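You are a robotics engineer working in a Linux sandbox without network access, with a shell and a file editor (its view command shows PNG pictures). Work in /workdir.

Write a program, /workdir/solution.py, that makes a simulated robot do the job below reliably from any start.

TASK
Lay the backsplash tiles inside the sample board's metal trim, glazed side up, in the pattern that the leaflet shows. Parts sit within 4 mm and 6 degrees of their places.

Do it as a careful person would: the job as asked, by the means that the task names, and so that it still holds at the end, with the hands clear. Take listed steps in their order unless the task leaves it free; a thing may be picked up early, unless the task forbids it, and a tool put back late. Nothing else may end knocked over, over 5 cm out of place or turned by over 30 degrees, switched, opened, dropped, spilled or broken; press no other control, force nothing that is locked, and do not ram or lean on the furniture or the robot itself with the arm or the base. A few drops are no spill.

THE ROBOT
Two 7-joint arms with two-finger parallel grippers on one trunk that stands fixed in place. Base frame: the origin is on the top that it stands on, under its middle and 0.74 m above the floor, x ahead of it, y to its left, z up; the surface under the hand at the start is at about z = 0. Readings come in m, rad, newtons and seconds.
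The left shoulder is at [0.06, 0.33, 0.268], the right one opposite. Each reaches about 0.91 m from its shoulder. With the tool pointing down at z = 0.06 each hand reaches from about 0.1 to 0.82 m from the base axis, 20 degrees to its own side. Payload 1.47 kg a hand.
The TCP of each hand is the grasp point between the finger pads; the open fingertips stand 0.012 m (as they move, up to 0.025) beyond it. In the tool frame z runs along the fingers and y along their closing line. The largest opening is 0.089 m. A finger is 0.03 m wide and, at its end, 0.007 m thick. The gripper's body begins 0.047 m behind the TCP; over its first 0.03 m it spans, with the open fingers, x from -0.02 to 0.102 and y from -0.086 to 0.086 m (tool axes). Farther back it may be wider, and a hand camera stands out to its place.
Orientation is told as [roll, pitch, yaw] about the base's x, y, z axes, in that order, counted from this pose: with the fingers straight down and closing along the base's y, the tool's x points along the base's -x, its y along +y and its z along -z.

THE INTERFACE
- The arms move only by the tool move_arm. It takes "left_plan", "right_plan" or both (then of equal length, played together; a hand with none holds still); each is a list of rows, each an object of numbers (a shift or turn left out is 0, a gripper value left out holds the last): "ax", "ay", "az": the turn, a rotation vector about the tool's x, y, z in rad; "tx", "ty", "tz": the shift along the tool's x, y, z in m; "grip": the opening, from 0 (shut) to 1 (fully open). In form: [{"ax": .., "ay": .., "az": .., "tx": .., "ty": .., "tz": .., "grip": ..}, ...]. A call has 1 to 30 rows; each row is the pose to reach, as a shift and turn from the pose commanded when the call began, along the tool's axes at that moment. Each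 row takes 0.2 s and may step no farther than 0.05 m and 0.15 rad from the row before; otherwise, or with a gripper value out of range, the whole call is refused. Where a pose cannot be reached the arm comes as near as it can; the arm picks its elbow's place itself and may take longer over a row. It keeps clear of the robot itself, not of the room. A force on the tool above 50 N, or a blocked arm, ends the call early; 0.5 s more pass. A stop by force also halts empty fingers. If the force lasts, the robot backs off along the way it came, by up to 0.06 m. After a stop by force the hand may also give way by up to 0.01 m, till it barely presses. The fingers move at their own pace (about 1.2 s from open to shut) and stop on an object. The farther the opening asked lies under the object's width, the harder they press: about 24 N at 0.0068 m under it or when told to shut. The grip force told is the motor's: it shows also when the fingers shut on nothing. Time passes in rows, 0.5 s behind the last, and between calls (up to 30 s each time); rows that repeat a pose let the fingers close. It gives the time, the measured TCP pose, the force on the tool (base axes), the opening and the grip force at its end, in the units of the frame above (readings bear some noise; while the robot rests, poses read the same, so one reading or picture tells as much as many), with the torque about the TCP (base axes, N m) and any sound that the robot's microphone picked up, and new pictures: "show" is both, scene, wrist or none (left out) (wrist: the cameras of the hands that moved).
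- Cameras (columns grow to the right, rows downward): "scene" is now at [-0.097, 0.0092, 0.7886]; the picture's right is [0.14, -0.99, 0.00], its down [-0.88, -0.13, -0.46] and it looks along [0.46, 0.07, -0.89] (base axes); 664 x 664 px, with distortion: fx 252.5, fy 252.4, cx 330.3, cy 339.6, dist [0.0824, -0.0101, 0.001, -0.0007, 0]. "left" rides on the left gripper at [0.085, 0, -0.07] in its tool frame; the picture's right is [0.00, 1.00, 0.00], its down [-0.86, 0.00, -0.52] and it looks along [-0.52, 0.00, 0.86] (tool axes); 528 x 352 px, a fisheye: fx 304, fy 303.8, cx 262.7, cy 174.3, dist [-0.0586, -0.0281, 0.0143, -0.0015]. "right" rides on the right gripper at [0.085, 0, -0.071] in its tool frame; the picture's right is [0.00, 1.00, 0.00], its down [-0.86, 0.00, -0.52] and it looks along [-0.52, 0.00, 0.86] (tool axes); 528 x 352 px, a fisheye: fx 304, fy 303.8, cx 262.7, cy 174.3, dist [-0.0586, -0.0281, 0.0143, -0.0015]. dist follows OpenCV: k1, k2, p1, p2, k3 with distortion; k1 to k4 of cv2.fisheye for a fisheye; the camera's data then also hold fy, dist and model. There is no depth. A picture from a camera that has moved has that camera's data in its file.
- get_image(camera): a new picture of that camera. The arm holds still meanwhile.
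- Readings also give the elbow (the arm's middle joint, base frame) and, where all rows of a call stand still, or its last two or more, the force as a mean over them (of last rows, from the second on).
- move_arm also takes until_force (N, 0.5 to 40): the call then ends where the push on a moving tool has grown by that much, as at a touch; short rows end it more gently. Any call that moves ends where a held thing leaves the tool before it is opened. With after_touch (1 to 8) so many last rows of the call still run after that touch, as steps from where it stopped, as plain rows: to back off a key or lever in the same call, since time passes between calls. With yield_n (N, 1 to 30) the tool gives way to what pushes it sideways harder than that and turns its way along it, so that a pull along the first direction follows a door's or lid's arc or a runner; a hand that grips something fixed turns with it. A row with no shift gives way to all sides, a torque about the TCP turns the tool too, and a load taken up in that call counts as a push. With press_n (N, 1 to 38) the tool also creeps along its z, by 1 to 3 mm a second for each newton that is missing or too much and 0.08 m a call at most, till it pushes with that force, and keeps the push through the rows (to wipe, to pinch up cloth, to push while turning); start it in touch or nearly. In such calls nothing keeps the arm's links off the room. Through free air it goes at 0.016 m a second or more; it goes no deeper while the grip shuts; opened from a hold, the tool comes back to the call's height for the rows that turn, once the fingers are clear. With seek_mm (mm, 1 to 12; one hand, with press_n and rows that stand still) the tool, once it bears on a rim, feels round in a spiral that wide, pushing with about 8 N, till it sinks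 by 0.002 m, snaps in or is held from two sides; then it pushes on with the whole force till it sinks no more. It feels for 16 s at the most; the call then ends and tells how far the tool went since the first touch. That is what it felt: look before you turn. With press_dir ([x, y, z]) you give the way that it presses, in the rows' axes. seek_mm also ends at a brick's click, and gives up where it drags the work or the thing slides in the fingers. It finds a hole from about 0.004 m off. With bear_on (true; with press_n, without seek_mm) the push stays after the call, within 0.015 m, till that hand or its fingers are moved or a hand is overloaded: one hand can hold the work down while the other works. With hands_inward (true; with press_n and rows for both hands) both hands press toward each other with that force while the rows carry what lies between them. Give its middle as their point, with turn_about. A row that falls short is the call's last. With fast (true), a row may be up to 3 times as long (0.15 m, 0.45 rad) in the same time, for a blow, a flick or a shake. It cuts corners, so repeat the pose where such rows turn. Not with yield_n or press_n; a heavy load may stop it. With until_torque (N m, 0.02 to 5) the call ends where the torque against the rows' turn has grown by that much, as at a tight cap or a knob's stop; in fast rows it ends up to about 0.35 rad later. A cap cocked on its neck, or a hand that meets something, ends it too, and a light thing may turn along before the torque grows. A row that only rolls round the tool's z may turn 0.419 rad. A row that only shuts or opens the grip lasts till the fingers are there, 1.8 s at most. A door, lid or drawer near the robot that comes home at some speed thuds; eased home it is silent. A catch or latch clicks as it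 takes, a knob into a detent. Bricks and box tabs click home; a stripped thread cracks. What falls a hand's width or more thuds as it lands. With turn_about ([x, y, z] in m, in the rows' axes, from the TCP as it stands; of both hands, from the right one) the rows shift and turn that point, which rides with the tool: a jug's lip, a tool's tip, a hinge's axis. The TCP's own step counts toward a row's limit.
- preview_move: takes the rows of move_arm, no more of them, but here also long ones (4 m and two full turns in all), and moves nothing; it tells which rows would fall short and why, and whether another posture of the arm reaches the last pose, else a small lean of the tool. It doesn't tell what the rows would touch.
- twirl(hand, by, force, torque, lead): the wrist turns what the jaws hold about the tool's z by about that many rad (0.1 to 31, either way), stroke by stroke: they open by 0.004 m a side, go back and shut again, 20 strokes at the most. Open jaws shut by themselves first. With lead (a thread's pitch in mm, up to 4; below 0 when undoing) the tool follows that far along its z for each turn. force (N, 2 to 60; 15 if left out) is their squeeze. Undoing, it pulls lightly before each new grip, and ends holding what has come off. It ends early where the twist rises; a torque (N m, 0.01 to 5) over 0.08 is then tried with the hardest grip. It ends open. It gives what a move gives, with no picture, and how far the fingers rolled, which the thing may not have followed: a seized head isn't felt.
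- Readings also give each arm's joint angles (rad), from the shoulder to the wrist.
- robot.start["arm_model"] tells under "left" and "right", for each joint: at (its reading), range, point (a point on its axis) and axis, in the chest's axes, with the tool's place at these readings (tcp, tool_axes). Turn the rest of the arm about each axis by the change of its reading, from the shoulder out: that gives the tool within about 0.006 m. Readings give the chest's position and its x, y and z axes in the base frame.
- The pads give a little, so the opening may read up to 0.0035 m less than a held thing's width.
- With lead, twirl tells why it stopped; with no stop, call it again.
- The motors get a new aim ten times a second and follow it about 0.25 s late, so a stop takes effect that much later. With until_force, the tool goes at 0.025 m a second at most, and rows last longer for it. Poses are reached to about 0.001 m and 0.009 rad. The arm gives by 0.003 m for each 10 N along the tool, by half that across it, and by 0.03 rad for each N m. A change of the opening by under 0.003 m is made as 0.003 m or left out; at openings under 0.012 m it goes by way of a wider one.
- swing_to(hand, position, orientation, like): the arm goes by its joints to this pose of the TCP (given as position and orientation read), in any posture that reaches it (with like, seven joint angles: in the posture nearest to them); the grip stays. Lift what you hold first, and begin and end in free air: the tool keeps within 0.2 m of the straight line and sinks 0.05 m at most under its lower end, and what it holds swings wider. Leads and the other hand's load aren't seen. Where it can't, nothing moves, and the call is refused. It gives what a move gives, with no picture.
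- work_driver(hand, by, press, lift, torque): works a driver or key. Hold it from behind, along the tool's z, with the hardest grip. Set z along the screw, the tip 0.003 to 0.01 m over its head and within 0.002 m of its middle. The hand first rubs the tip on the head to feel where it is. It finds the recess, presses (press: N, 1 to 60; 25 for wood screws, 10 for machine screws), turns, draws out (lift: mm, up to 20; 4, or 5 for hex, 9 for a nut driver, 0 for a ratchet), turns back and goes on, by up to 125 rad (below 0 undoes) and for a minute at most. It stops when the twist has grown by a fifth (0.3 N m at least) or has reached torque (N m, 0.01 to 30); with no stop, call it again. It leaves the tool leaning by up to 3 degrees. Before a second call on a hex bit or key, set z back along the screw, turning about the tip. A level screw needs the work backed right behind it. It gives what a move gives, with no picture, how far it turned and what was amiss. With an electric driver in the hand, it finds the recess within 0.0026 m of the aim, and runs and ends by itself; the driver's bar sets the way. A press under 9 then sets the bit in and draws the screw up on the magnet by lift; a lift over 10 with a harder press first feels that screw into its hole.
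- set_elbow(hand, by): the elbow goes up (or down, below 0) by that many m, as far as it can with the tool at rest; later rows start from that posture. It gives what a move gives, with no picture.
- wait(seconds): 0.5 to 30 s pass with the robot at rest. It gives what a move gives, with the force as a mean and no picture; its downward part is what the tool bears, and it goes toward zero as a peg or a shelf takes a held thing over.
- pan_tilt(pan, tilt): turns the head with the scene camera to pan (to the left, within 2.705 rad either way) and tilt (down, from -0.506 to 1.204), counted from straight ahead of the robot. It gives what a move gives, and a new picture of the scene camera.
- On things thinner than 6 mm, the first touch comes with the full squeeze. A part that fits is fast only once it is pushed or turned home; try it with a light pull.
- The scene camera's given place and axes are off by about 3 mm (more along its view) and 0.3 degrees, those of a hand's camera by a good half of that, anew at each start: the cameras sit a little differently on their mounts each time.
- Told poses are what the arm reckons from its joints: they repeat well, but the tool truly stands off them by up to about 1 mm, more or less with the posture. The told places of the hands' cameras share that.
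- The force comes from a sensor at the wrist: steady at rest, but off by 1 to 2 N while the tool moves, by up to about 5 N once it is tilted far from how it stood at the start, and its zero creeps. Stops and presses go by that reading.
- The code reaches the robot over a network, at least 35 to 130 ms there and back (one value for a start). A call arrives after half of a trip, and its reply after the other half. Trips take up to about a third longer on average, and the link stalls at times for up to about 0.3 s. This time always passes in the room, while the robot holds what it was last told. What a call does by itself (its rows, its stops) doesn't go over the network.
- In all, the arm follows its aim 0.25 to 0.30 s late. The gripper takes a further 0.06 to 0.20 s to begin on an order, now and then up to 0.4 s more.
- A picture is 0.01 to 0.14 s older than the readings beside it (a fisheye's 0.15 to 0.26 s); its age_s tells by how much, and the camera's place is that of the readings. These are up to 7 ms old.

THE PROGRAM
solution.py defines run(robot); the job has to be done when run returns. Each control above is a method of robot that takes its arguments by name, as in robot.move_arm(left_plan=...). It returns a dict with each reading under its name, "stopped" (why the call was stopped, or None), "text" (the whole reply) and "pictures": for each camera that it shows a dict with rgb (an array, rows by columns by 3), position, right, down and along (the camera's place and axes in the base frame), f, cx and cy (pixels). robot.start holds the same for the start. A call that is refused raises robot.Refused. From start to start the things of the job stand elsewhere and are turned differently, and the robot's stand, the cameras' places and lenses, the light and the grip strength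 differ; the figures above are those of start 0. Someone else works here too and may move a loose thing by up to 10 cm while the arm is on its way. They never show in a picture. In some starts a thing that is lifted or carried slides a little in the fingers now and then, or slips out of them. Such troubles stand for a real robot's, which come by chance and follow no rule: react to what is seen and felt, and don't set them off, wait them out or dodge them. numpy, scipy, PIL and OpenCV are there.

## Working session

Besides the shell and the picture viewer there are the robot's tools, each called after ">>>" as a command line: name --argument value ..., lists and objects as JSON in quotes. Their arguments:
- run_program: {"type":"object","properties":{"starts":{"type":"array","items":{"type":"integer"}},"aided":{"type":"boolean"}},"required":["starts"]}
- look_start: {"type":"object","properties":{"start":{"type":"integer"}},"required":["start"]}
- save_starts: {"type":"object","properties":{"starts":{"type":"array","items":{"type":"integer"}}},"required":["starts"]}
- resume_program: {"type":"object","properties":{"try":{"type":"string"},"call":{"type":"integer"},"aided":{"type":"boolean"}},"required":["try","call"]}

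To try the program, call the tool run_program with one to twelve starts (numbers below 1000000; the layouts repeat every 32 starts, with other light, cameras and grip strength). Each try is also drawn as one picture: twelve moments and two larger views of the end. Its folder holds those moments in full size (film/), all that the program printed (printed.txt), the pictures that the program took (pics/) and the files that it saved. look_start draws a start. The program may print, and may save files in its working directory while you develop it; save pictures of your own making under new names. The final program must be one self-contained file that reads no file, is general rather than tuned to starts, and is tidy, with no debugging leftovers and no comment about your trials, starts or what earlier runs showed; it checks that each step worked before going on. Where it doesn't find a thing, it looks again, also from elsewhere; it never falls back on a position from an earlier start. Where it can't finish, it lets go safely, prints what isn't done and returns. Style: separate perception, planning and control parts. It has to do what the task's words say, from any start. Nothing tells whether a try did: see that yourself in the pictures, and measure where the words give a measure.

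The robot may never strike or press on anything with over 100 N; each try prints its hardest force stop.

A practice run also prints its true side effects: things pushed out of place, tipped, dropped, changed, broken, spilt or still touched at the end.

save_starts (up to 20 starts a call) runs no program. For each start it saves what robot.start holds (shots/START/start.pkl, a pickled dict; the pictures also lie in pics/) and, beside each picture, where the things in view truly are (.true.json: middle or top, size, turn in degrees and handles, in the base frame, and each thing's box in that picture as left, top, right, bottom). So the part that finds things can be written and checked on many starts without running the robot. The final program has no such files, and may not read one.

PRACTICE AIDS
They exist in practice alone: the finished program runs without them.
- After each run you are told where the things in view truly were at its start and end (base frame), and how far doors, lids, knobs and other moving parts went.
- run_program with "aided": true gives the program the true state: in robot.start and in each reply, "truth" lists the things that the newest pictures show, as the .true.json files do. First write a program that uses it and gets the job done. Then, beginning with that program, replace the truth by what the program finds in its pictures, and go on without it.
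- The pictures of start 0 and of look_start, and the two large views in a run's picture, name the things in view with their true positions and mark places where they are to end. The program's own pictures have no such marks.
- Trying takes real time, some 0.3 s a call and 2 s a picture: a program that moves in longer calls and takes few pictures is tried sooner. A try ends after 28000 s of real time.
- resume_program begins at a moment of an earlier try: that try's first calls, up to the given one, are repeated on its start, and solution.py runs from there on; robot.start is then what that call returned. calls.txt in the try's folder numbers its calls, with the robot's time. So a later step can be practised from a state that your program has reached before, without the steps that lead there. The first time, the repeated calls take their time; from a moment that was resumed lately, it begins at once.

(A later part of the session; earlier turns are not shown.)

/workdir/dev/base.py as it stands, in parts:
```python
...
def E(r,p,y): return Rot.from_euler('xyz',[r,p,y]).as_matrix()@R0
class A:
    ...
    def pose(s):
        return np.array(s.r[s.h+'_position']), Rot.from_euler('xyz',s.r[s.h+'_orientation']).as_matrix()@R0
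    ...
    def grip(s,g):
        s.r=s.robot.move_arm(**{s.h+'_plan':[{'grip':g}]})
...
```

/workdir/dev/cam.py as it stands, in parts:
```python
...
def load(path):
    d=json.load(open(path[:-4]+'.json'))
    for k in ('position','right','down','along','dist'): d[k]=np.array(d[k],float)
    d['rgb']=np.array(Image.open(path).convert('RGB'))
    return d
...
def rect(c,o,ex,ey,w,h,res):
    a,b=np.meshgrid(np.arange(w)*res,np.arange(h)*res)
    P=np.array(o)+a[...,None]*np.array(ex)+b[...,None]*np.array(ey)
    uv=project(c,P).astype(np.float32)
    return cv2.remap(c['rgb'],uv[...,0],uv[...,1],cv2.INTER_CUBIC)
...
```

>>> run_program --starts '[0]'

```text
start 0: the program ran to its end; ended at 200 s after 143 calls; force stops 0; side effects: none; picture: runs/006_start0/film.png
truly, at the start (base frame, m): tile sample board middle [0.276, 0.047, 0.015], turned 178.0 degrees; angled tile middle [0.375, -0.184, 0.006], turned -20.0 degrees; angled tile middle [0.535, 0.438, 0.006], turned -91.0 degrees; liner tile middle [0.264, -0.367, 0.006], turned -92.0 degrees; mini subway tile middle [0.232, 0.308, 0.006], turned -126.0 degrees; mini subway tile middle [0.243, -0.222, 0.006], turned -87.0 degrees; flower tile middle [0.516, 0.342, 0.006], turned -92.0 degrees; mini subway tile middle [0.408, 0.296, 0.006], turned 129.0 degrees; mini subway tile middle [0.481, -0.161, 0.006], turned 26.0 degrees; liner tile middle [0.439, 0.557, 0.006], turned -136.0 degrees; angled tile middle [0.444, -0.333, 0.006], turned -36.0 degrees; angled tile middle [0.17, 0.431, 0.006], turned -72.0 degrees; leaflet middle [0.667, 0.072, 0.133], turned -90.0 degrees
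truly, at the end (base frame, m): tile sample board middle [0.276, 0.047, 0.015], turned 178.0 degrees; angled tile middle [0.375, -0.184, 0.006], turned -20.0 degrees; angled tile middle [0.535, 0.438, 0.006], turned -91.0 degrees; liner tile middle [0.264, -0.367, 0.006], turned -92.0 degrees; mini subway tile middle [0.232, 0.308, 0.006], turned -126.0 degrees; mini subway tile middle [0.243, -0.222, 0.006], turned -87.0 degrees; flower tile middle [0.516, 0.342, 0.006], turned -92.0 degrees; mini subway tile middle [0.408, 0.296, 0.006], turned 129.0 degrees; mini subway tile middle [0.481, -0.161, 0.006], turned 26.0 degrees; liner tile middle [0.439, 0.557, 0.006], turned -136.0 degrees; angled tile middle [0.444, -0.333, 0.006], turned -36.0 degrees; angled tile middle [0.17, 0.431, 0.006], turned -72.0 degrees; leaflet middle [0.667, 0.072, 0.133], turned -90.0 degrees
] w 0.0 19.3 None
[-0.0003, 0, 0] 186.8 [0.2992, 0.0472, 0.1203] [0.002, 0.0, 0.004] F [-0.1, 0.4, 0.2] T [-0.07, -0.03, 0.0] w 0.0 19.1 None
    w 187.9 [0.2992, 0.0472, 0.1203] [0.002, 0.0, 0.004] F [0.0, 0.6, 0.1] T [-0.1, -0.02, 0.01] w 0.0 19.9 None
[0, 0.0005, 0] 188.7 [0.2991, 0.0472, 0.1203] [0.002, 0.0, 0.004] F [0.0, 0.4, 0.0] T [-0.08, -0.02, 0.01] w 0.0 19.0 None
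    w 189.8 [0.2991, 0.0472, 0.1203] [0.002, 0.0, 0.004] F [-0.1, 0.3, 0.3] T [-0.06, -0.03, 0.01] w 0.0 19.7 None
[0, -0.0005, 0] 190.6 [0.2991, 0.0472, 0.1203] [0.002, 0.0, 0.004] F [-0.1, 0.5, 0.1] T [-0.09, -0.03, 0.0] w 0.0 19.7 None
    w 191.7 [0.2991, 0.0472, 0.1203] [0.002, 0.0, 0.004] F [0.0, 0.3, 0.1] T [-0.06, -0.01, 0.0] w 0.0 19.5 None
[0, 0, 0.0005] 192.5 [0.2991, 0.0472, 0.1203] [0.002, 0.0, 0.004] F [0.1, 0.4, -0.1] T [-0.07, 0.01, 0.01] w 0.0 18.4 None
    w 193.6 [0.2991, 0.0472, 0.1203] [0.002, 0.0, 0.004] F [0.0, 0.3, 0.3] T [-0.06, -0.01, 0.0] w 0.0 19.5 None
[0, 0, -0.0005] 194.4 [0.2991, 0.0472, 0.1203] [0.002, 0.0, 0.004] F [0.0, 0.4, 0.2] T [-0.07, 0.0, 0.01] w 0.0 19.7 None
    w 195.5 [0.2991, 0.0472, 0.1203] [0.002, 0.0, 0.004] F [0.0, 0.5, 0.0] T [-0.08, -0.02, 0.01] w 0.0 19.3 None
[0.001, 0, 0] 196.3 [0.3003, 0.0473, 0.1201] [0.002, 0.0, 0.004] F [0.0, 0.4, 0.3] T [-0.06, -0.01, 0.0] w 0.0 19.5 None
    w 197.4 [0.3002, 0.0473, 0.1201] [0.002, 0.0, 0.004] F [-0.2, 0.3, 0.2] T [-0.06, -0.04, 0.0] w 0.0 19.4 None
[-0.001, 0, 0] 198.2 [0.3002, 0.0473, 0.1201] [0.002, 0.0, 0.004] F [-0.3, 0.3, 0.2] T [-0.05, -0.05, 0.0] w 0.0 19.7 None
    w 199.3 [0.3002, 0.0473, 0.1201] [0.002, 0.0, 0.004] F [-0.2, 0.4, 0.3] T [-0.07, -0.04, 0.0] w 0.0 19.1 None
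{'stopped': None, 'text': 'right hand would fall short: row 1 (row 1: the arm is stretched; short by 0.33 m and 0.471 rad; no clear posture reaches the last pose from here)', 'right hand would fall short': 'row 1 (row 1: the arm is stretched; short by 0.33 m and 0.471 rad; no clear posture reaches the last pose from here)', 'pictures': {}}
{'stopped': None, 'text': 'every row is in reach', 'every row is in reach': '', 'pictures': {}}
{'stopped': None, 'text': 'right hand would fall short: row 2, 3 (row 2: joint 7 at its end (1 is at the shoulder); short by 0.0 m and 0.175 rad; another posture of the arm reaches the last pose)', 'right hand would fall short': 'row 2, 3 (row 2: joint 7 at its end (1 is at the shoulder); short by 0.0 m and 0.175 rad; another posture of the arm reaches the last pose)', 'pictures': {}}
```

```bash
cd /workdir && d=$(ls -d runs/* | tail -1); cat $d/printed.txt | sed 's/: the force on.*//' | cut -c1-700 | grep -v '^pre'; cp -r $d/pics keep/probe0
```

```text
floor 1.00 15.5 [0.3003, 0.0399, 0.0323] [0.0, 0.0, 0.0] F [0.0, 0.0, 0.6] T [-0.02, -0.01, 0.0] w 0.0887 0.2 stopped in row 10 (right hand)
   w 16.6 [0.3003, 0.0399, 0.0323] [0.0, 0.0, 0.0] F [0.2, 0.0, 0.3] T [0.0, 0.03, 0.01] w 0.0887 0.1 None
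floor 0.85 29.8 [0.3001, 0.0401, 0.037] [0.0, 0.0, 0.0] F [0.1, 0.2, 0.3] T [-0.03, 0.02, -0.01] w 0.076 0.2 stopped in row 3 (right hand)
   w 30.8 [0.3001, 0.0401, 0.037] [0.0, 0.0, 0.0] F [0.4, 0.2, 0.3] T [-0.05, 0.06, -0.01] w 0.076 0.6 None
floor 0.70 42.4 [0.2994, 0.0397, 0.0408] [0.0, 0.0, 0.0] F [0.1, 0.4, 0.2] T [-0.05, 0.01, 0.01] w 0.062 0.0 stopped in row 26 (right hand)
   w 43.4 [0.2993, 0.0397, 0.0408] [0.0, 0.0, 0.0] F [0.1, 0.2, 0.3] T [-0.04, 0.02, 0.0] w 0.062 0.0 None
floor 0.62 54.0 [0.3003, 0.0402, 0.042] [0.0, 0.0, 0.002] F [0.4, -0.2, 0.5] T [0.01, 0.04, 0.01] w 0.0548 0.1 stopped in row 24 (right hand)
   w 55.1 [0.3003, 0.0403, 0.0421] [0.002, -0.002, 0.002] F [0.1, -0.1, 0.2] T [0.01, 0.02, 0.01] w 0.0548 0.7 None
floor 0.55 65.6 [0.3002, 0.0397, 0.0432] [0.001, 0.0, 0.002] F [0.1, -0.3, 0.5] T [0.01, 0.01, 0.02] w 0.0488 0.7 stopped in row 23 (right hand)
   w 66.7 [0.3002, 0.0397, 0.0433] [0.001, -0.002, 0.002] F [-0.2, 0.0, 0.3] T [0.0, -0.02, 0.0] w 0.0488 0.1 None
floor 0.40 76.6 [0.3005, 0.0395, 0.0446] [-0.004, 0.002, 0.001] F [0.1, -0.3, 0.5] T [0.03, 0.01, 0.0] w 0.036 0.0 stopped in row 20 (right hand)
   w 77.7 [0.3005, 0.0397, 0.0446] [-0.004, 0.002, 0.001] F [0.0, -0.1, 0.3] T [0.01, 0.0, 0.0] w 0.036 0.0 None
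floor 0.27 87.6 [0.3005, 0.0405, 0.0454] [0.005, 0.003, 0.002] F [0.0, 0.1, 0.5] T [-0.04, -0.01, 0.0] w 0.024 0.2 stopped in row 20 (right hand)
   w 88.7 [0.3005, 0.0406, 0.0454] [0.005, 0.003, 0.002] F [0.1, 0.1, 0.4] T [-0.02, -0.01, 0.0] w 0.024 0.4 None
floor 0.00 98.7 [0.3004, 0.0403, 0.0446] [0.005, 0.004, 0.002] F [-0.2, -0.1, 0.7] T [-0.02, -0.02, 0.0] w 0.0 19.5 stopped in row 20 (right hand)
   w 99.8 [0.3004, 0.0403, 0.0446] [0.005, 0.004, 0.002] F [-0.1, 0.2, 0.4] T [-0.03, -0.02, 0.0] w 0.0 19.0 None
table 110.2 [0.3002, -0.1102, 0.0243] [-0.002, 0.0, 0.002] F [0.0, 0.1, 0.9] T [0.0, -0.02, 0.0] w 0.0 19.4 stopped in row 28 (right hand)
   w 111.2 [0.3002, -0.1102, 0.0243] [-0.002, 0.0, 0.002] F [0.2, 0.3, 0.7] T [-0.03, -0.01, 0.0] w 0.0 19.8 None
trim 121.6 [0.2754, -0.0377, 0.0532] [0.007, 0.002, -0.005] F [0.2, 0.2, 0.3] T [-0.04, 0.02, -0.01] w 0.0 20.0 stopped in row 23 (right hand)
   w 122.7 [0.2754, -0.0377, 0.0532] [0.007, 0.002, -0.007] F [-0.1, 0.2, 0.3] T [-0.05, -0.02, 0.0] w 0.0 19.0 None
margin 133.2 [0.2761, 0.1409, 0.0446] [-0.005, 0.002, 0.002] F [-0.1, 0.2, 0.9] T [-0.04, 0.0, 0.0] w 0.0 20.0 stopped in row 29 (right hand)
   w 134.2 [0.2761, 0.141, 0.0446] [-0.005, 0.002, 0.002] F [0.0, 0.1, 0.6] T [-0.03, 0.02, 0.0] w 0.0 19.2 None
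floor 142.9 [0.2757, 0.04, 0.0444] [0.0, 0.0, -0.005] F [0.1, 0.1, 0.6] T [-0.04, 0.03, 0.01] w 0.0 19.2 stopped in row 22 (right hand)
   w 144.0 [0.2758, 0.04, 0.0444] [0.0, 0.0, -0.005] F [0.0, 0.4, -0.1] T [-0.06, 0.0, 0.01] w 0.0 19.4 None
wall [0 1 0] 151.3 [0.2763, 0.11, 0.0484] [-0.003, 0.0, 0.003] F [0.3, -0.5, 0.3] T [-0.02, 0.03, 0.01] w 0.0 19.0 stopped in row 24 (right hand)
   w 152.4 [0.2763, 0.11, 0.0484] [-0.003, 0.0, 0.003] F [-0.1, -0.2, 0.2] T [-0.02, 0.0, 0.01] w 0.0 19.4 None
wall [ 0 -1  0] 160.1 [0.2764, -0.027, 0.0487] [-0.002, 0.0, -0.005] F [-0.3, 1.0, 0.4] T [-0.05, -0.02, 0.0] w 0.0 19.0 stopped in row 25 (right hand)
   w 161.2 [0.2764, -0.027, 0.0487] [-0.002, 0.0, -0.005] F [-0.2, 0.6, 0.1] T [-0.05, -0.04, 0.01] w 0.0 19.6 None
wall [1 0 0] 169.0 [0.4109, 0.042, 0.0491] [0.007, -0.004, -0.003] F [-0.5, 0.6, 0.1] T [-0.07, 0.01, 0.02] w 0.0 19.5 stopped in row 24 (right hand)
   w 170.1 [0.4109, 0.042, 0.0491] [0.007, -0.004, -0.003] F [0.0, 0.4, 0.1] T [-0.04, 0.03, 0.01] w 0.0 19.1 None
wall [-1  0  0] 178.6 [0.1403, 0.0421, 0.0484] [-0.002, 0.002, 0.004] F [0.7, 0.4, 0.1] T [-0.04, 0.0, -0.01] w 0.0 19.7 stopped in row 25 (right hand)
   w 179.7 [0.1403, 0.0421, 0.0484] [-0.002, 0.002, 0.004] F [0.3, 0.5, 0.2] T [-0.05, 0.0, 0.0] w 0.0 19.2 None
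fine 182.3 [0.2989, 0.0468, 0.1199] [-0.002, 0.002, 0.003] F [-0.1, 0.4, 0.5] T [-0.07, -0.05, 0.02] w 0.0 19.4 None
[0.0003, 0, 0] 183.1 [0.2991, 0.047, 0.12] [0.002, 0.002, 0.004] F [-0.1, 0.2, 0.4] T [-0.03, -0.02, 0.01] w 0.0 19.7 None
    w 184.2 [0.2992, 0.0471, 0.1201] [0.002, 0.0, 0.004] F [-0.3, 0.4, 0.1] T [-0.07, -0.06, 0.0] w 0.0 18.8 None
[0.0003, 0, 0] 185.0 [0.3003, 0.0473, 0.1202] [0.002, 0.0, 0.004] F [0.0, 0.5, -0.1] T [-0.09, -0.01, 0.01] w 0.0 19.5 None
    w 186.0 [0.3002, 0.0473, 0.1202] [0.002, 0.0, 0.004] F [-0.1, 0.5, 0.0] T [-0.09, -0.03, 0.02] w 0.0 19.3 None
[-0.0003, 0, 0] 186.8 [0.2992, 0.0472, 0.1203] [0.002, 0.0, 0.004] F [-0.1, 0.4, 0.2] T [-0.07, -0.03, 0.0] w 0.0 19.1 None
    w 187.9 [0.2992, 0.0472, 0.1203] [0.002, 0.0, 0.004] F [0.0, 0.6, 0.1] T [-0.1, -0.02, 0.01] w 0.0 19.9 None
[0, 0.0005, 0] 188.7 [0.2991, 0.0472, 0.1203] [0.002, 0.0, 0.004] F [0.0, 0.4, 0.0] T [-0.08, -0.02, 0.01] w 0.0 19.0 None
    w 189.8 [0.2991, 0.0472, 0.1203] [0.002, 0.0, 0.004] F [-0.1, 0.3, 0.3] T [-0.06, -0.03, 0.01] w 0.0 19.7 None
[0, -0.0005, 0] 190.6 [0.2991, 0.0472, 0.1203] [0.002, 0.0, 0.004] F [-0.1, 0.5, 0.1] T [-0.09, -0.03, 0.0] w 0.0 19.7 None
    w 191.7 [0.2991, 0.0472, 0.1203] [0.002, 0.0, 0.004] F [0.0, 0.3, 0.1] T [-0.06, -0.01, 0.0] w 0.0 19.5 None
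[0, 0, 0.0005] 192.5 [0.2991, 0.0472, 0.1203] [0.002, 0.0, 0.004] F [0.1, 0.4, -0.1] T [-0.07, 0.01, 0.01] w 0.0 18.4 None
    w 193.6 [0.2991, 0.0472, 0.1203] [0.002, 0.0, 0.004] F [0.0, 0.3, 0.3] T [-0.06, -0.01, 0.0] w 0.0 19.5 None
[0, 0, -0.0005] 194.4 [0.2991, 0.0472, 0.1203] [0.002, 0.0, 0.004] F [0.0, 0.4, 0.2] T [-0.07, 0.0, 0.01] w 0.0 19.7 None
    w 195.5 [0.2991, 0.0472, 0.1203] [0.002, 0.0, 0.004] F [0.0, 0.5, 0.0] T [-0.08, -0.02, 0.01] w 0.0 19.3 None
[0.001, 0, 0] 196.3 [0.3003, 0.0473, 0.1201] [0.002, 0.0, 0.004] F [0.0, 0.4, 0.3] T [-0.06, -0.01, 0.0] w 0.0 19.5 None
    w 197.4 [0.3002, 0.0473, 0.1201] [0.002, 0.0, 0.004] F [-0.2, 0.3, 0.2] T [-0.06, -0.04, 0.0] w 0.0 19.4 None
[-0.001, 0, 0] 198.2 [0.3002, 0.0473, 0.1201] [0.002, 0.0, 0.004] F [-0.3, 0.3, 0.2] T [-0.05, -0.05, 0.0] w 0.0 19.7 None
    w 199.3 [0.3002, 0.0473, 0.1201] [0.002, 0.0, 0.004] F [-0.2, 0.4, 0.3] T [-0.07, -0.04, 0.0] w 0.0 19.1 None
{'stopped': None, 'text': 'right hand would fall short: row 1 (row 1: the arm is stretched; short by 0.33 m and 0.471 rad; no clear posture reaches the last pose from here)', 'right hand would fall short': 'row 1 (row 1: the arm is stretched; short by 0.33 m and 0.471 rad; no clear posture reaches the last pose from here)', 'pictures': {}}
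{'stopped': None, 'text': 'every row is in reach', 'every row is in reach': '', 'pictures': {}}
{'stopped': None, 'text': 'right hand would fall short: row 2, 3 (row 2: joint 7 at its end (1 is at the shoulder); short by 0.0 m and 0.175 rad; another posture of the arm reaches the last pose)', 'right hand would fall short': 'row 2, 3 (row 2: joint 7 at its end (1 is at the shoulder); short by 0.0 m and 0.175 rad; another posture of the arm reaches the last pose)', 'pictures': {}}
```

```bash
cd /workdir
cd dev && cat > truth.py <<'EOF'
import json, numpy as np
def truth(s):
    th={}
    for c in ['scene','left','right']:
        for t in json.load(open(f'/workdir/shots/{s}/pics/000_{c}.true.json'))['things']:
            th[(t['name'],tuple(t['centre']))]=t
    return list(th.values())
def corners(t):
    a=np.radians(t['yaw']);R=np.array([[np.cos(a),-np.sin(a)],[np.sin(a),np.cos(a)]])
    return np.array(t['centre'][:2])+(np.array([[-1,-1],[1,-1],[1,1],[-1,1]])*np.array(t['size'][:2])/2)@R.T
EOF
python3 -c "
from truth import *
from cam import *
import pickle
def outline(t):
    c=corners(t);return np.vstack([np.linspace(c[i],c[(i+1)%4],60) for i in range(4)])
ims=[]
for s in range(16):
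    T=truth(s);L=[t for t in T if t['name']=='leaflet'][0];B=[t for t in T if 'board' in t['name']][0]
    d=pickle.load(open(f'../shots/{s}/start.pkl','rb'))
    print(s,len(T),'board',B['centre'][:2],B['yaw'],'leaf',L['centre'][:2],L['yaw'],'tilt',max(t['tilt'] for t in T),'sh',d['arm_model']['left']['point'][0][:2],d['chest position'][2],'cam',d['pictures']['scene']['position'],d['pictures']['scene']['f'],d['pictures']['left']['f'])
    for t in T:
        if t in (L,B): continue
        p=np.array(t['centre'][:2])
        db=min(np.hypot(*(p-[0.06,0.33])),np.hypot(*(p-[0.06,-0.33])))
        g=[(np.linalg.norm(outline(t)[:,None]-outline(u)[None],axis=2).min(),u['name']) for u in T if u is not t]
        if db<0.19 or p[0]<0.16 and abs(p[1])<0.2 or min(g)[0]<0.026: print('      ',t['name'],p,t['yaw'],'base %.3f'%db,'gap %.3f %s'%min(g))
    a=np.radians(L['yaw']);ex=np.array([np.cos(a),np.sin(a),0]);back=np.array([-ex[1],ex[0],0])
    up=back*0.5+np.array([0,0,0.866]);o=np.array([*L['centre'][:2],0])-back*0.095
    for c in ('left','right','scene'):
        ims.append(rect(d['pictures'][c],o+up*0.1+ex*(-0.03),ex,-up,170,70,0.0015))
W=np.vstack([np.hstack(ims[i*6:i*6+6]) for i in range(8)])
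Image.fromarray(W).resize((W.shape[1]*3//2,W.shape[0]*3//2)).save('../pics/leafs.png')
"
```

```text
0 13 board [0.276, 0.047] 178.0 leaf [0.667, 0.072] -90.0 tilt 0 sh [0.06, 0.33] 0.268 cam [-0.097   0.0092  0.7886] 252.5 304.0
       mini subway tile [0.232 0.308] -126.0 base 0.173 gap 0.057 angled tile
       angled tile [0.17  0.431] -72.0 base 0.149 gap 0.057 mini subway tile
1 13 board [0.311, -0.072] -88.0 leaf [0.669, -0.146] -89.0 tilt 0 sh [0.06, 0.33] 0.268 cam [-0.0928 -0.0049  0.7922] 251.2 304.0
       mini subway tile [ 0.168 -0.323] 176.0 base 0.108 gap 0.030 tile sample board
       mini subway tile [ 0.435 -0.293] -89.0 base 0.377 gap 0.025 tile sample board
2 13 board [0.324, 0.109] -94.0 leaf [0.681, 0.07] -89.0 tilt 0 sh [0.06, 0.33] 0.2679 cam [-0.0922  0.014   0.7943] 262.9 304.0
       mini subway tile [ 0.423 -0.122] 87.0 base 0.418 gap 0.024 tile sample board
       angled tile [0.153 0.494] -26.0 base 0.189 gap 0.129 mini subway tile
3 13 board [0.349, 0.0] -90.0 leaf [0.679, -0.02] -90.0 tilt 0 sh [0.06, 0.33] 0.2681 cam [-0.1043  0.0051  0.7822] 300.6 304.0
       angled tile [ 0.112 -0.175] -53.0 base 0.163 gap 0.078 tile sample board
       mini subway tile [ 0.356 -0.301] -78.0 base 0.297 gap 0.024 mini subway tile
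       mini subway tile [0.516 0.184] -29.0 base 0.479 gap 0.017 tile sample board
       mini subway tile [ 0.357 -0.222] 95.0 base 0.316 gap 0.018 tile sample board
       angled tile [0.215 0.266] -5.0 base 0.168 gap 0.041 tile sample board
4 13 board [0.352, -0.064] 172.0 leaf [0.669, -0.043] -93.0 tilt 0 sh [0.06, 0.33] 0.268 cam [-9.760e-02 -6.000e-04  7.876e-01] 304.6 304.0
       mini subway tile [ 0.227 -0.339] 67.0 base 0.167 gap 0.042 angled tile
       liner tile [0.185 0.253] 57.0 base 0.147 gap 0.079 mini subway tile
5 13 board [0.299, 0.046] 27.0 leaf [0.638, 0.049] -88.0 tilt 0 sh [0.06, 0.33] 0.268 cam [-0.0961  0.0027  0.7889] 321.6 304.0
       angled tile [ 0.332 -0.238] 178.0 base 0.287 gap 0.023 mini subway tile
       liner tile [ 0.293 -0.368] -50.0 base 0.236 gap 0.024 angled tile
       mini subway tile [ 0.431 -0.2  ] -90.0 base 0.393 gap 0.021 angled tile
       angled tile [ 0.556 -0.235] -125.0 base 0.505 gap 0.021 mini subway tile
6 13 board [0.279, 0.124] 91.0 leaf [0.675, 0.031] -91.0 tilt 0 sh [0.06, 0.33] 0.268 cam [-0.093   0.013   0.7932] 269.0 304.0
       angled tile [ 0.275 -0.155] 154.0 base 0.277 gap 0.025 mini subway tile
       mini subway tile [0.22  0.345] -91.0 base 0.161 gap 0.021 tile sample board
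       mini subway tile [ 0.326 -0.27 ] 73.0 base 0.273 gap 0.025 angled tile
       angled tile [0.146 0.48 ] -130.0 base 0.173 gap 0.059 mini subway tile
7 13 board [0.324, 0.003] -94.0 leaf [0.679, -0.055] -89.0 tilt 0 sh [0.06, 0.33] 0.2681 cam [-9.280e-02  5.000e-04  7.921e-01] 257.5 304.0
       angled tile [ 0.257 -0.251] 136.0 base 0.212 gap 0.023 mini subway tile
       mini subway tile [ 0.371 -0.28 ] -157.0 base 0.315 gap 0.023 angled tile
8 13 board [0.297, -0.046] -179.0 leaf [0.679, -0.12] -90.0 tilt 0 sh [0.06, 0.33] 0.268 cam [-0.0924 -0.0074  0.7929] 306.8 304.0
       mini subway tile [ 0.165 -0.45 ] -143.0 base 0.159 gap 0.124 angled tile
       angled tile [0.222 0.28 ] 124.0 base 0.170 gap 0.106 flower tile
9 13 board [0.349, 0.0] -90.0 leaf [0.665, -0.046] -90.0 tilt 0 sh [0.06, 0.33] 0.268 cam [-0.0977  0.0036  0.7874] 244.9 304.0
       angled tile [ 0.166 -0.185] 126.0 base 0.180 gap 0.024 tile sample board
       angled tile [0.064 0.121] 156.0 base 0.209 gap 0.138 tile sample board
       mini subway tile [ 0.228 -0.348] -84.0 base 0.169 gap 0.102 angled tile
       flower tile [0.52  0.038] -115.0 base 0.545 gap 0.016 leaflet
       mini subway tile [ 0.421 -0.22 ] -85.0 base 0.377 gap 0.017 tile sample board
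       angled tile [0.243 0.334] -53.0 base 0.183 gap 0.098 mini subway tile
10 13 board [0.367, 0.114] -94.0 leaf [0.679, 0.08] -90.0 tilt 0 sh [0.06, 0.33] 0.268 cam [-0.0964  0.0104  0.7894] 231.6 304.0
       angled tile [ 0.132 -0.041] -96.0 base 0.298 gap 0.069 tile sample board
       mini subway tile [0.168 0.412] -4.0 base 0.136 gap 0.085 angled tile
       mini subway tile [ 0.157 -0.225] 22.0 base 0.143 gap 0.101 angled tile
       flower tile [0.534 0.079] -68.0 base 0.536 gap 0.017 leaflet
11 13 board [0.249, -0.05] -90.0 leaf [0.579, -0.07] -90.0 tilt 0 sh [0.06, 0.33] 0.2679 cam [-0.0916 -0.0068  0.7937] 233.7 304.0
       angled tile [ 0.245 -0.303] -66.0 base 0.187 gap 0.036 tile sample board
       mini subway tile [0.07  0.165] -9.0 base 0.165 gap 0.055 tile sample board
       mini subway tile [ 0.045 -0.215] -170.0 base 0.116 gap 0.071 tile sample board
       liner tile [0.178 0.365] -6.0 base 0.123 gap 0.038 angled tile
12 13 board [0.213, 0.013] -95.0 leaf [0.66, -0.024] -90.0 tilt 0 sh [0.06, 0.33] 0.2679 cam [-0.0953 -0.0071  0.79  ] 237.8 304.0
       angled tile [ 0.216 -0.233] -67.0 base 0.184 gap 0.025 tile sample board
       angled tile [0.202 0.311] -114.0 base 0.143 gap 0.053 mini subway tile
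13 13 board [0.374, -0.067] -2.0 leaf [0.678, -0.073] -91.0 tilt 0 sh [0.06, 0.33] 0.268 cam [-0.0931  0.      0.7919] 294.5 304.0
       angled tile [ 0.222 -0.405] 88.0 base 0.179 gap 0.076 mini subway tile
       mini subway tile [0.336 0.162] -92.0 base 0.323 gap 0.022 flower tile
       flower tile [0.312 0.237] 81.0 base 0.269 gap 0.022 mini subway tile
14 13 board [0.205, 0.019] -87.0 leaf [0.629, -0.02] -90.0 tilt 0 sh [0.06, 0.33] 0.2681 cam [-0.0975  0.0044  0.7877] 250.9 304.0
       angled tile [ 0.178 -0.265] -95.0 base 0.135 gap 0.067 liner tile
       mini subway tile [ 0.416 -0.157] 82.0 base 0.396 gap 0.023 mini subway tile
       mini subway tile [ 0.396 -0.247] 110.0 base 0.346 gap 0.023 mini subway tile
       angled tile [0.182 0.378] 132.0 base 0.131 gap 0.048 liner tile
15 13 board [0.349, -0.1] -90.0 leaf [0.663, -0.113] -88.0 tilt 0 sh [0.06, 0.33] 0.268 cam [-0.1015 -0.0105  0.7848] 307.9 304.0
       angled tile [0.463 0.148] -27.0 base 0.442 gap 0.020 tile sample board
       liner tile [ 0.18  -0.245] 2.0 base 0.147 gap 0.051 tile sample board
       flower tile [ 0.507 -0.052] -126.0 base 0.526 gap 0.019 tile sample board
       liner tile [0.209 0.313] 107.0 base 0.150 gap 0.073 mini subway tile
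```

View /workdir/pics/leafs.png

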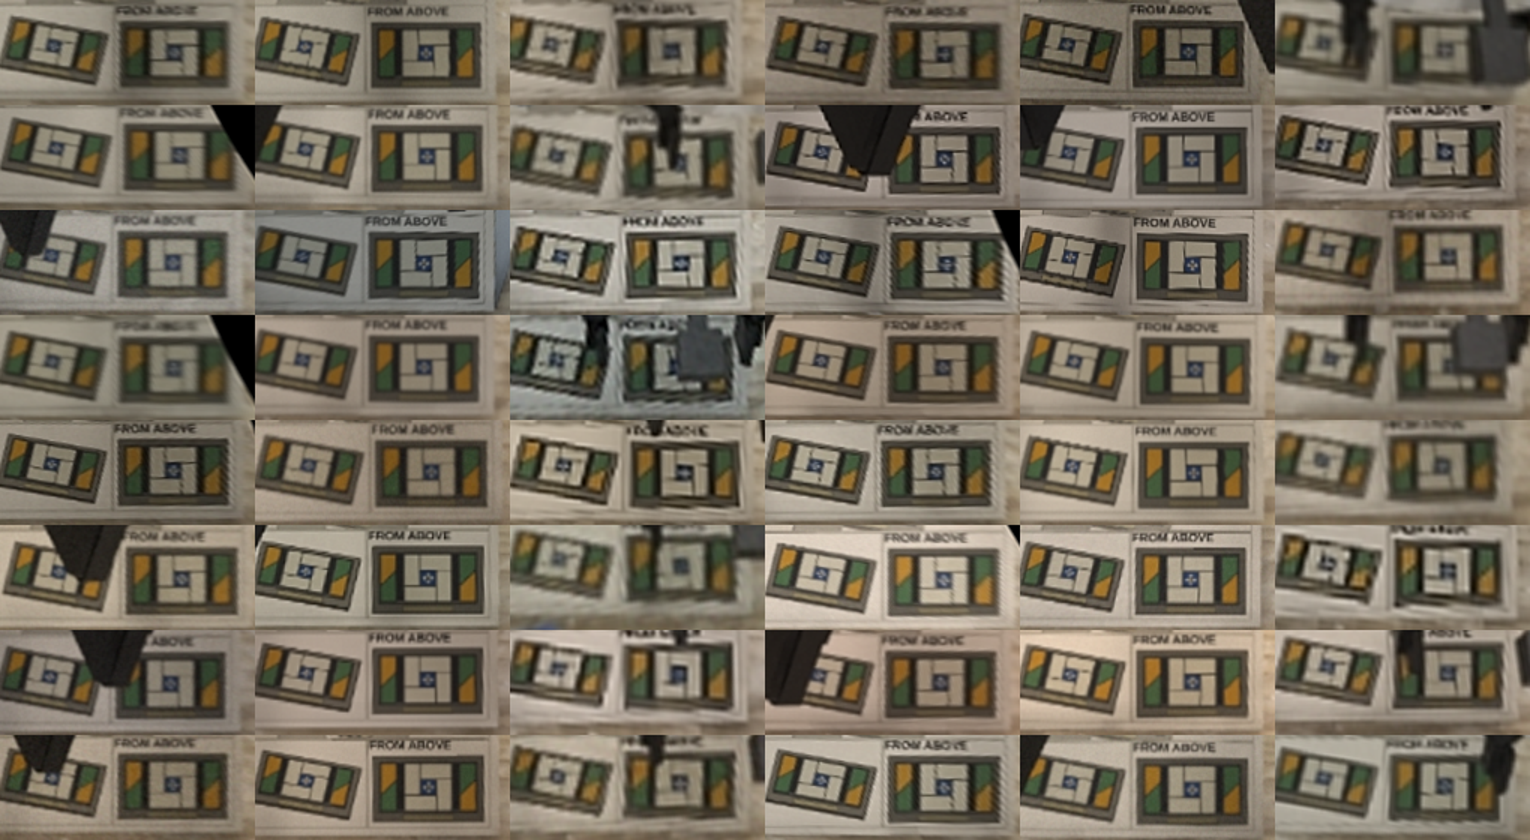

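```bash
cd /workdir/dev && cat > kin.py <<'EOF'
class Kin:
    def __init__(s,model,chest):
        s.at=np.array(model['at']);s.pt=np.array(model['point'])+chest;ax=np.array(model['axis']);s.ax=ax/np.linalg.norm(ax,axis=1,keepdims=True)
        s.tcp=np.array(model['tcp'])+chest;s.R=Rot.from_matrix(np.array(model['tool_axes']).T).as_matrix();s.range=np.array(model['range'])
    def fk(s,q):
        R=np.eye(3);t=np.zeros(3);P=[];Z=[]
        for i in range(7):
            P.append(R@s.pt[i]+t);Z.append(R@s.ax[i])
            Q=Rot.from_rotvec(s.ax[i]*(q[i]-s.at[i])).as_matrix()
            t=t+R@(s.pt[i]-Q@s.pt[i]);R=R@Q
        return R@s.tcp+t,R@s.R,np.array(P),np.array(Z)
    def ik(s,p,R,q,free=(0,1,3,5,6)):
        q=np.array(q,float);free=list(free)
        for it in range(60):
            x,Rx,P,Z=s.fk(q)
            e=np.r_[p-x,0.3*Rot.from_matrix(R@Rx.T).as_rotvec()]
            J=np.vstack([np.cross(Z,x-P).T,0.3*Z.T])[:,free]
            d=np.linalg.solve(J.T@J+1e-5*np.eye(len(free)),J.T@e)
            q[free]+=d*min(1,0.4/max(abs(d).max(),1e-9))
            if abs(d).max()<1e-4:break
        return q,np.linalg.norm(e)
    def std(s,p,yaw):
        az=np.arctan2(p[1]-s.pt[0][1],p[0]-s.pt[0][0]);sg=np.sign(s.ax[0][2])
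        j7=(az-yaw)%(2*np.pi)-np.pi
        return s.ik(np.array(p),E(0,0,yaw),[sg*az,0,0,1.9,0,1.2,sg*j7])
EOF
cat base.py kin.py > /tmp/k.py; cat >> /tmp/k.py <<'EOF'
import pickle
from truth import *
np.set_printoptions(precision=3,suppress=True)
d=pickle.load(open('../shots/0/start.pkl','rb'))
for h,sg in (('left',1),('right',-1)):
    K=Kin(d['arm_model'][h],np.array(d['chest position']))
    print(h,K.fk(np.zeros(7))[2],K.fk(np.zeros(7))[0])
    for r in (0.12,0.15,0.18,0.22,0.3,0.5,0.65,0.72):
        for z in (0.03,0.12,0.33):
            q,e=K.std([0.06+r,0.33*sg,z],np.pi)
            if h=='left':print(r,z,q,round(e,4),K.fk(q)[2][3])
L=[]
for s in range(16):
    for t in truth(s):
        if 'tile' in t['name'] and 'board' not in t['name']:
            p=np.array(t['centre'][:2]);db=min(np.hypot(*(p-[0.06,0.33])),np.hypot(*(p-[0.06,-0.33])))
            if db<0.166 or p[0]<0.16 and abs(p[1])<0.2: L.append((s,*map(float,p),t['yaw'],t['size'][0],round(float(db),3)))
open('/tmp/awk.txt','w').write(repr(L));print(len(L))
EOF
cp /tmp/k.py k_.py; python3 k_.py; rm k_.py
cd ..; cat dev/base.py dev/kin.py > solution.py; echo "AWK=$(cat /tmp/awk.txt)" >> solution.py; cat >> solution.py <<'EOF'
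def run(robot):
    np.set_printoptions(precision=3,suppress=True)
    S=robot.start
    arms={h:A(robot,h) for h in ('left','right')}
    K={h:Kin(S['arm_model'][h],np.array(S['chest position'])) for h in arms}
    def swing(h,p,yaw):
        q,e=K[h].std(p,yaw)
        t=time.time()
        r=robot.swing_to(hand=h,position=list(map(float,p)),orientation=[0,0,float((yaw+np.pi)%(2*np.pi)-np.pi)],like=list(map(float,q)))
        for a in arms.values(): a.r=r
        print('swing',h,q,r[h+'_joint angles'],r['time_s'],time.time()-t)
    for h,sg in (('left',1),('right',-1)):
        swing(h,[0.06+0.3*np.cos(0.6),sg*(0.33+0.3*np.sin(0.6)),0.33],sg*0.6+np.pi)
        robot.get_image(camera=h)
    robot.pan_tilt(pan=0,tilt=1.1)
    for h,sg in (('left',1),('right',-1)):
        a=arms[h]
        swing(h,[0.38,sg*0.25,0.15],np.pi-sg*0.25)
        a.grip(0.7)
        p0,Ra=a.pose()
        for s,x,y,yaw,w,db in AWK:
            az=np.arctan2(y-sg*0.33,x-0.06)
            for k in (0,1):
                ya=np.radians(yaw+90)+k*np.pi
                j7=(az-ya)%(2*np.pi)-np.pi
                turn=-((az-j7-np.pi)-(-sg*0.25-np.pi))
                d1=Ra.T@(np.array([x,y,0.12])-p0);d2=Ra.T@(np.array([x,y,0.031])-p0)
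                rows=[dict(tx=d[0],ty=d[1],tz=d[2],az=turn) for d in (d1,d2)]
                rows=[{k:float(v) for k,v in r.items()} for r in rows]
                t=robot.preview_move(**{h+'_plan':rows})['text']
                print(s,x,y,db,h,'j7 %.1f'%j7,'OK' if 'every row' in t else t[t.find('row'):])
        swing(h,[0.06+0.3*np.cos(0.6),sg*(0.33+0.3*np.sin(0.6)),0.33],sg*0.6+np.pi)
EOF
```

```text
left [[ 0.06   0.33   0.268]
 [ 0.06   0.33   0.268]
 [ 0.06   0.33   0.561]
 [ 0.113  0.33   0.561]
 [ 0.035  0.33   0.904]
 [ 0.035  0.33   0.904]
 [-0.041  0.33   1.001]] [-0.041  0.33   1.15 ]
0.12 0.03 [ 0.    -1.993  0.     3.555  0.     1.583  0.   ] 0.0096 [-0.229  0.33   0.196]
0.12 0.12 [ 0.    -1.693  0.     3.25   0.     1.585  0.   ] 0.0 [-0.237  0.33   0.284]
0.12 0.33 [ 0.    -1.263  0.     2.551  0.     1.853  0.   ] 0.0 [-0.203  0.33   0.407]
0.15 0.03 [ 0.    -1.009  0.     3.38   0.     0.77   0.   ] 0.0 [-0.16   0.33   0.469]
0.15 0.12 [ 0.    -1.372  0.     3.195  0.     1.318  0.   ] 0.0 [-0.217  0.33   0.377]
0.15 0.33 [ 0.    -1.155  0.     2.531  0.     1.766  0.   ] 0.0 [-0.187  0.33   0.434]
0.18 0.03 [ 0.    -0.653  0.     3.263  0.     0.532  0.   ] 0.0 [-0.076  0.33   0.533]
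0.18 0.12 [ 0.    -1.102  0.     3.127  0.     1.117  0.   ] 0.0 [-0.178  0.33   0.447]
0.18 0.33 [ 0.    -1.046  0.     2.501  0.     1.686  0.   ] 0.0 [-0.167  0.33   0.46 ]
0.22 0.03 [ 0.    -0.4    0.     3.124  0.     0.418  0.   ] 0.0 [-0.006  0.33   0.558]
0.22 0.12 [ 0.    -0.818  0.     3.021  0.     0.939  0.   ] 0.0 [-0.118  0.33   0.507]
0.22 0.33 [ 0.    -0.899  0.     2.447  0.     1.593  0.   ] 0.0 [-0.137  0.33   0.492]
0.3 0.03 [-0.    -0.099  0.     2.854  0.     0.386  0.   ] 0.0 [0.083 0.33  0.565]
0.3 0.12 [-0.    -0.418  0.     2.784  0.     0.775  0.   ] 0.0 [-0.011  0.33   0.557]
0.3 0.33 [-0.    -0.611  0.     2.294  0.     1.458  0.   ] 0.0 [-0.065  0.33   0.538]
0.5 0.03 [-0.     0.415  0.     2.124  0.     0.603  0.   ] 0.0 [0.226 0.33  0.515]
0.5 0.12 [-0.     0.234  0.     2.078  0.     0.83   0.   ] 0.0 [0.179 0.33  0.541]
0.5 0.33 [-0.     0.072  0.     1.663  0.     1.406  0.   ] 0.0 [0.133 0.33  0.556]
0.65 0.03 [-0.     0.848  0.     1.372  0.     0.921  0.   ] 0.0 [0.314 0.33  0.422]
0.65 0.12 [-0.     0.725  0.     1.315  0.     1.102  0.   ] 0.0 [0.294 0.33  0.453]
0.65 0.33 [-0.     0.898  0.     0.402  0.     1.84   0.   ] 0.0057 [0.322 0.33  0.409]
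0.72 0.03 [-0.     1.249  0.     0.641  0.     1.251  0.   ] 0.0 [0.355 0.33  0.311]
0.72 0.12 [-0.     1.227  0.     0.425  0.     1.489  0.   ] 0.0055 [0.354 0.33  0.317]
0.72 0.33 [-0.     1.001  0.     0.3    0.     1.837  0.   ] 0.0717 [0.335 0.33  0.382]
right [[ 0.06  -0.33   0.268]
 [ 0.06  -0.33   0.268]
 [ 0.06  -0.33   0.561]
 [ 0.112 -0.33   0.561]
 [ 0.035 -0.33   0.904]
 [ 0.035 -0.33   0.904]
 [-0.041 -0.33   1.001]] [-0.041 -0.33   1.15 ]
18
```

>>> run_program --starts '[1]'

```text
start 1: the program ran to its end; ended at 24 s after 83 calls; force stops 0; side effects: none; picture: runs/007_start1/film.png
truly, at the start (base frame, m): tile sample board middle [0.311, -0.072, 0.015], turned -88.0 degrees; angled tile middle [0.304, -0.368, 0.006], turned 89.0 degrees; angled tile middle [0.448, 0.241, 0.006], turned 170.0 degrees; liner tile middle [0.416, -0.476, 0.006], turned 95.0 degrees; mini subway tile middle [0.262, 0.205, 0.006], turned -14.0 degrees; mini subway tile middle [0.168, -0.323, 0.006], turned 176.0 degrees; flower tile middle [0.609, 0.251, 0.006], turned 173.0 degrees; mini subway tile middle [0.585, 0.168, 0.006], turned 77.0 degrees; mini subway tile middle [0.435, -0.293, 0.006], turned -89.0 degrees; liner tile middle [0.424, 0.392, 0.006], turned -109.0 degrees; angled tile middle [0.457, -0.404, 0.006], turned -81.0 degrees; angled tile middle [0.581, 0.388, 0.006], turned -3.0 degrees; leaflet middle [0.669, -0.146, 0.133], turned -89.0 degrees
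truly, at the end (base frame, m): tile sample board middle [0.311, -0.072, 0.015], turned -88.0 degrees; angled tile middle [0.304, -0.368, 0.006], turned 89.0 degrees; angled tile middle [0.448, 0.241, 0.006], turned 170.0 degrees; liner tile middle [0.416, -0.476, 0.006], turned 95.0 degrees; mini subway tile middle [0.262, 0.205, 0.006], turned -14.0 degrees; mini subway tile middle [0.168, -0.323, 0.006], turned 176.0 degrees; flower tile middle [0.609, 0.251, 0.006], turned 173.0 degrees; mini subway tile middle [0.585, 0.168, 0.006], turned 77.0 degrees; mini subway tile middle [0.435, -0.293, 0.006], turned -89.0 degrees; liner tile middle [0.424, 0.392, 0.006], turned -109.0 degrees; angled tile middle [0.457, -0.404, 0.006], turned -81.0 degrees; angled tile middle [0.581, 0.388, 0.006], turned -3.0 degrees
0.116 right j7 3.1 row 1, 2 (row 1: the arm would meet the robot's body; short by 0.122 m and 0.593 rad; no clear posture reaches the last pose from here)
11 0.178 0.365 0.123 right j7 3.1 row 1, 2 (row 1: the arm would meet the robot's body; short by 0.059 m and 0.175 rad; no clear posture reaches the last pose from here)
11 0.178 0.365 0.123 right j7 -0.1 row 1, 2 (row 1: the arm would meet the other arm; short by 0.067 m and 0.122 rad; no clear posture reaches the last pose from here)
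12 0.202 0.311 0.143 right j7 -1.4 row 1, 2 (row 1: the arm would meet the other arm; short by 0.049 m and 0.192 rad; no clear posture reaches the last pose from here; it does with the tool turned by [0.209, 0.471, 0.0] rad about the base axes)
12 0.202 0.311 0.143 right j7 1.8 row 2 (row 2: the arm would meet the other arm; short by 0.031 m and 0.0 rad; no clear posture reaches the last pose from here; it does with the tool turned by [0.105, 0.244, 0.0] rad about the base axes)
14 0.178 -0.265 0.135 right j7 -2.6 row 1, 2 (row 1: the arm would meet the robot's body; short by 0.004 m and 0.052 rad; another posture of the arm reaches the last pose)
14 0.178 -0.265 0.135 right j7 0.6 row 2 (row 2: joint 2, 4 at its end (1 is at the shoulder); short by 0.075 m and 0.0 rad; another posture of the arm reaches the last pose)
14 0.182 0.378 0.131 right j7 0.7 row 2 (row 2: the arm would meet the other arm; short by 0.061 m and 0.0 rad; no clear posture reaches the last pose from here; it does with the tool turned by [0.384, 0.349, 0.0] rad about the base axes)
14 0.182 0.378 0.131 right j7 -2.5 row 1, 2 (row 1: the arm would meet the other arm; short by 0.166 m and 0.908 rad; no clear posture reaches the last pose from here)
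15 0.18 -0.245 0.147 right j7 2.2 row 2 (row 2: joint 2, 4 at its end (1 is at the shoulder); short by 0.057 m and 0.0 rad; another posture of the arm reaches the last pose)
15 0.18 -0.245 0.147 right j7 -1.0 row 2 (row 2: joint 2, 4 at its end (1 is at the shoulder); short by 0.057 m and 0.0 rad; another posture of the arm reaches the last pose)
15 0.209 0.313 0.15 right j7 1.0 OK
15 0.209 0.313 0.15 right j7 -2.1 row 1, 2 (row 1: the arm would meet the other arm; short by 0.072 m and 0.401 rad; no clear posture reaches the last pose from here; it does with the tool turned by [0.122, 0.227, 0.0] rad about the base axes)
swing right [-0.6   -0.61   0.     2.294  0.     1.458 -0.   ] [-0.581, -0.609, -0.016, 2.292, -0.005, 1.461, 0.007] 24.4 3.606412172317505
```

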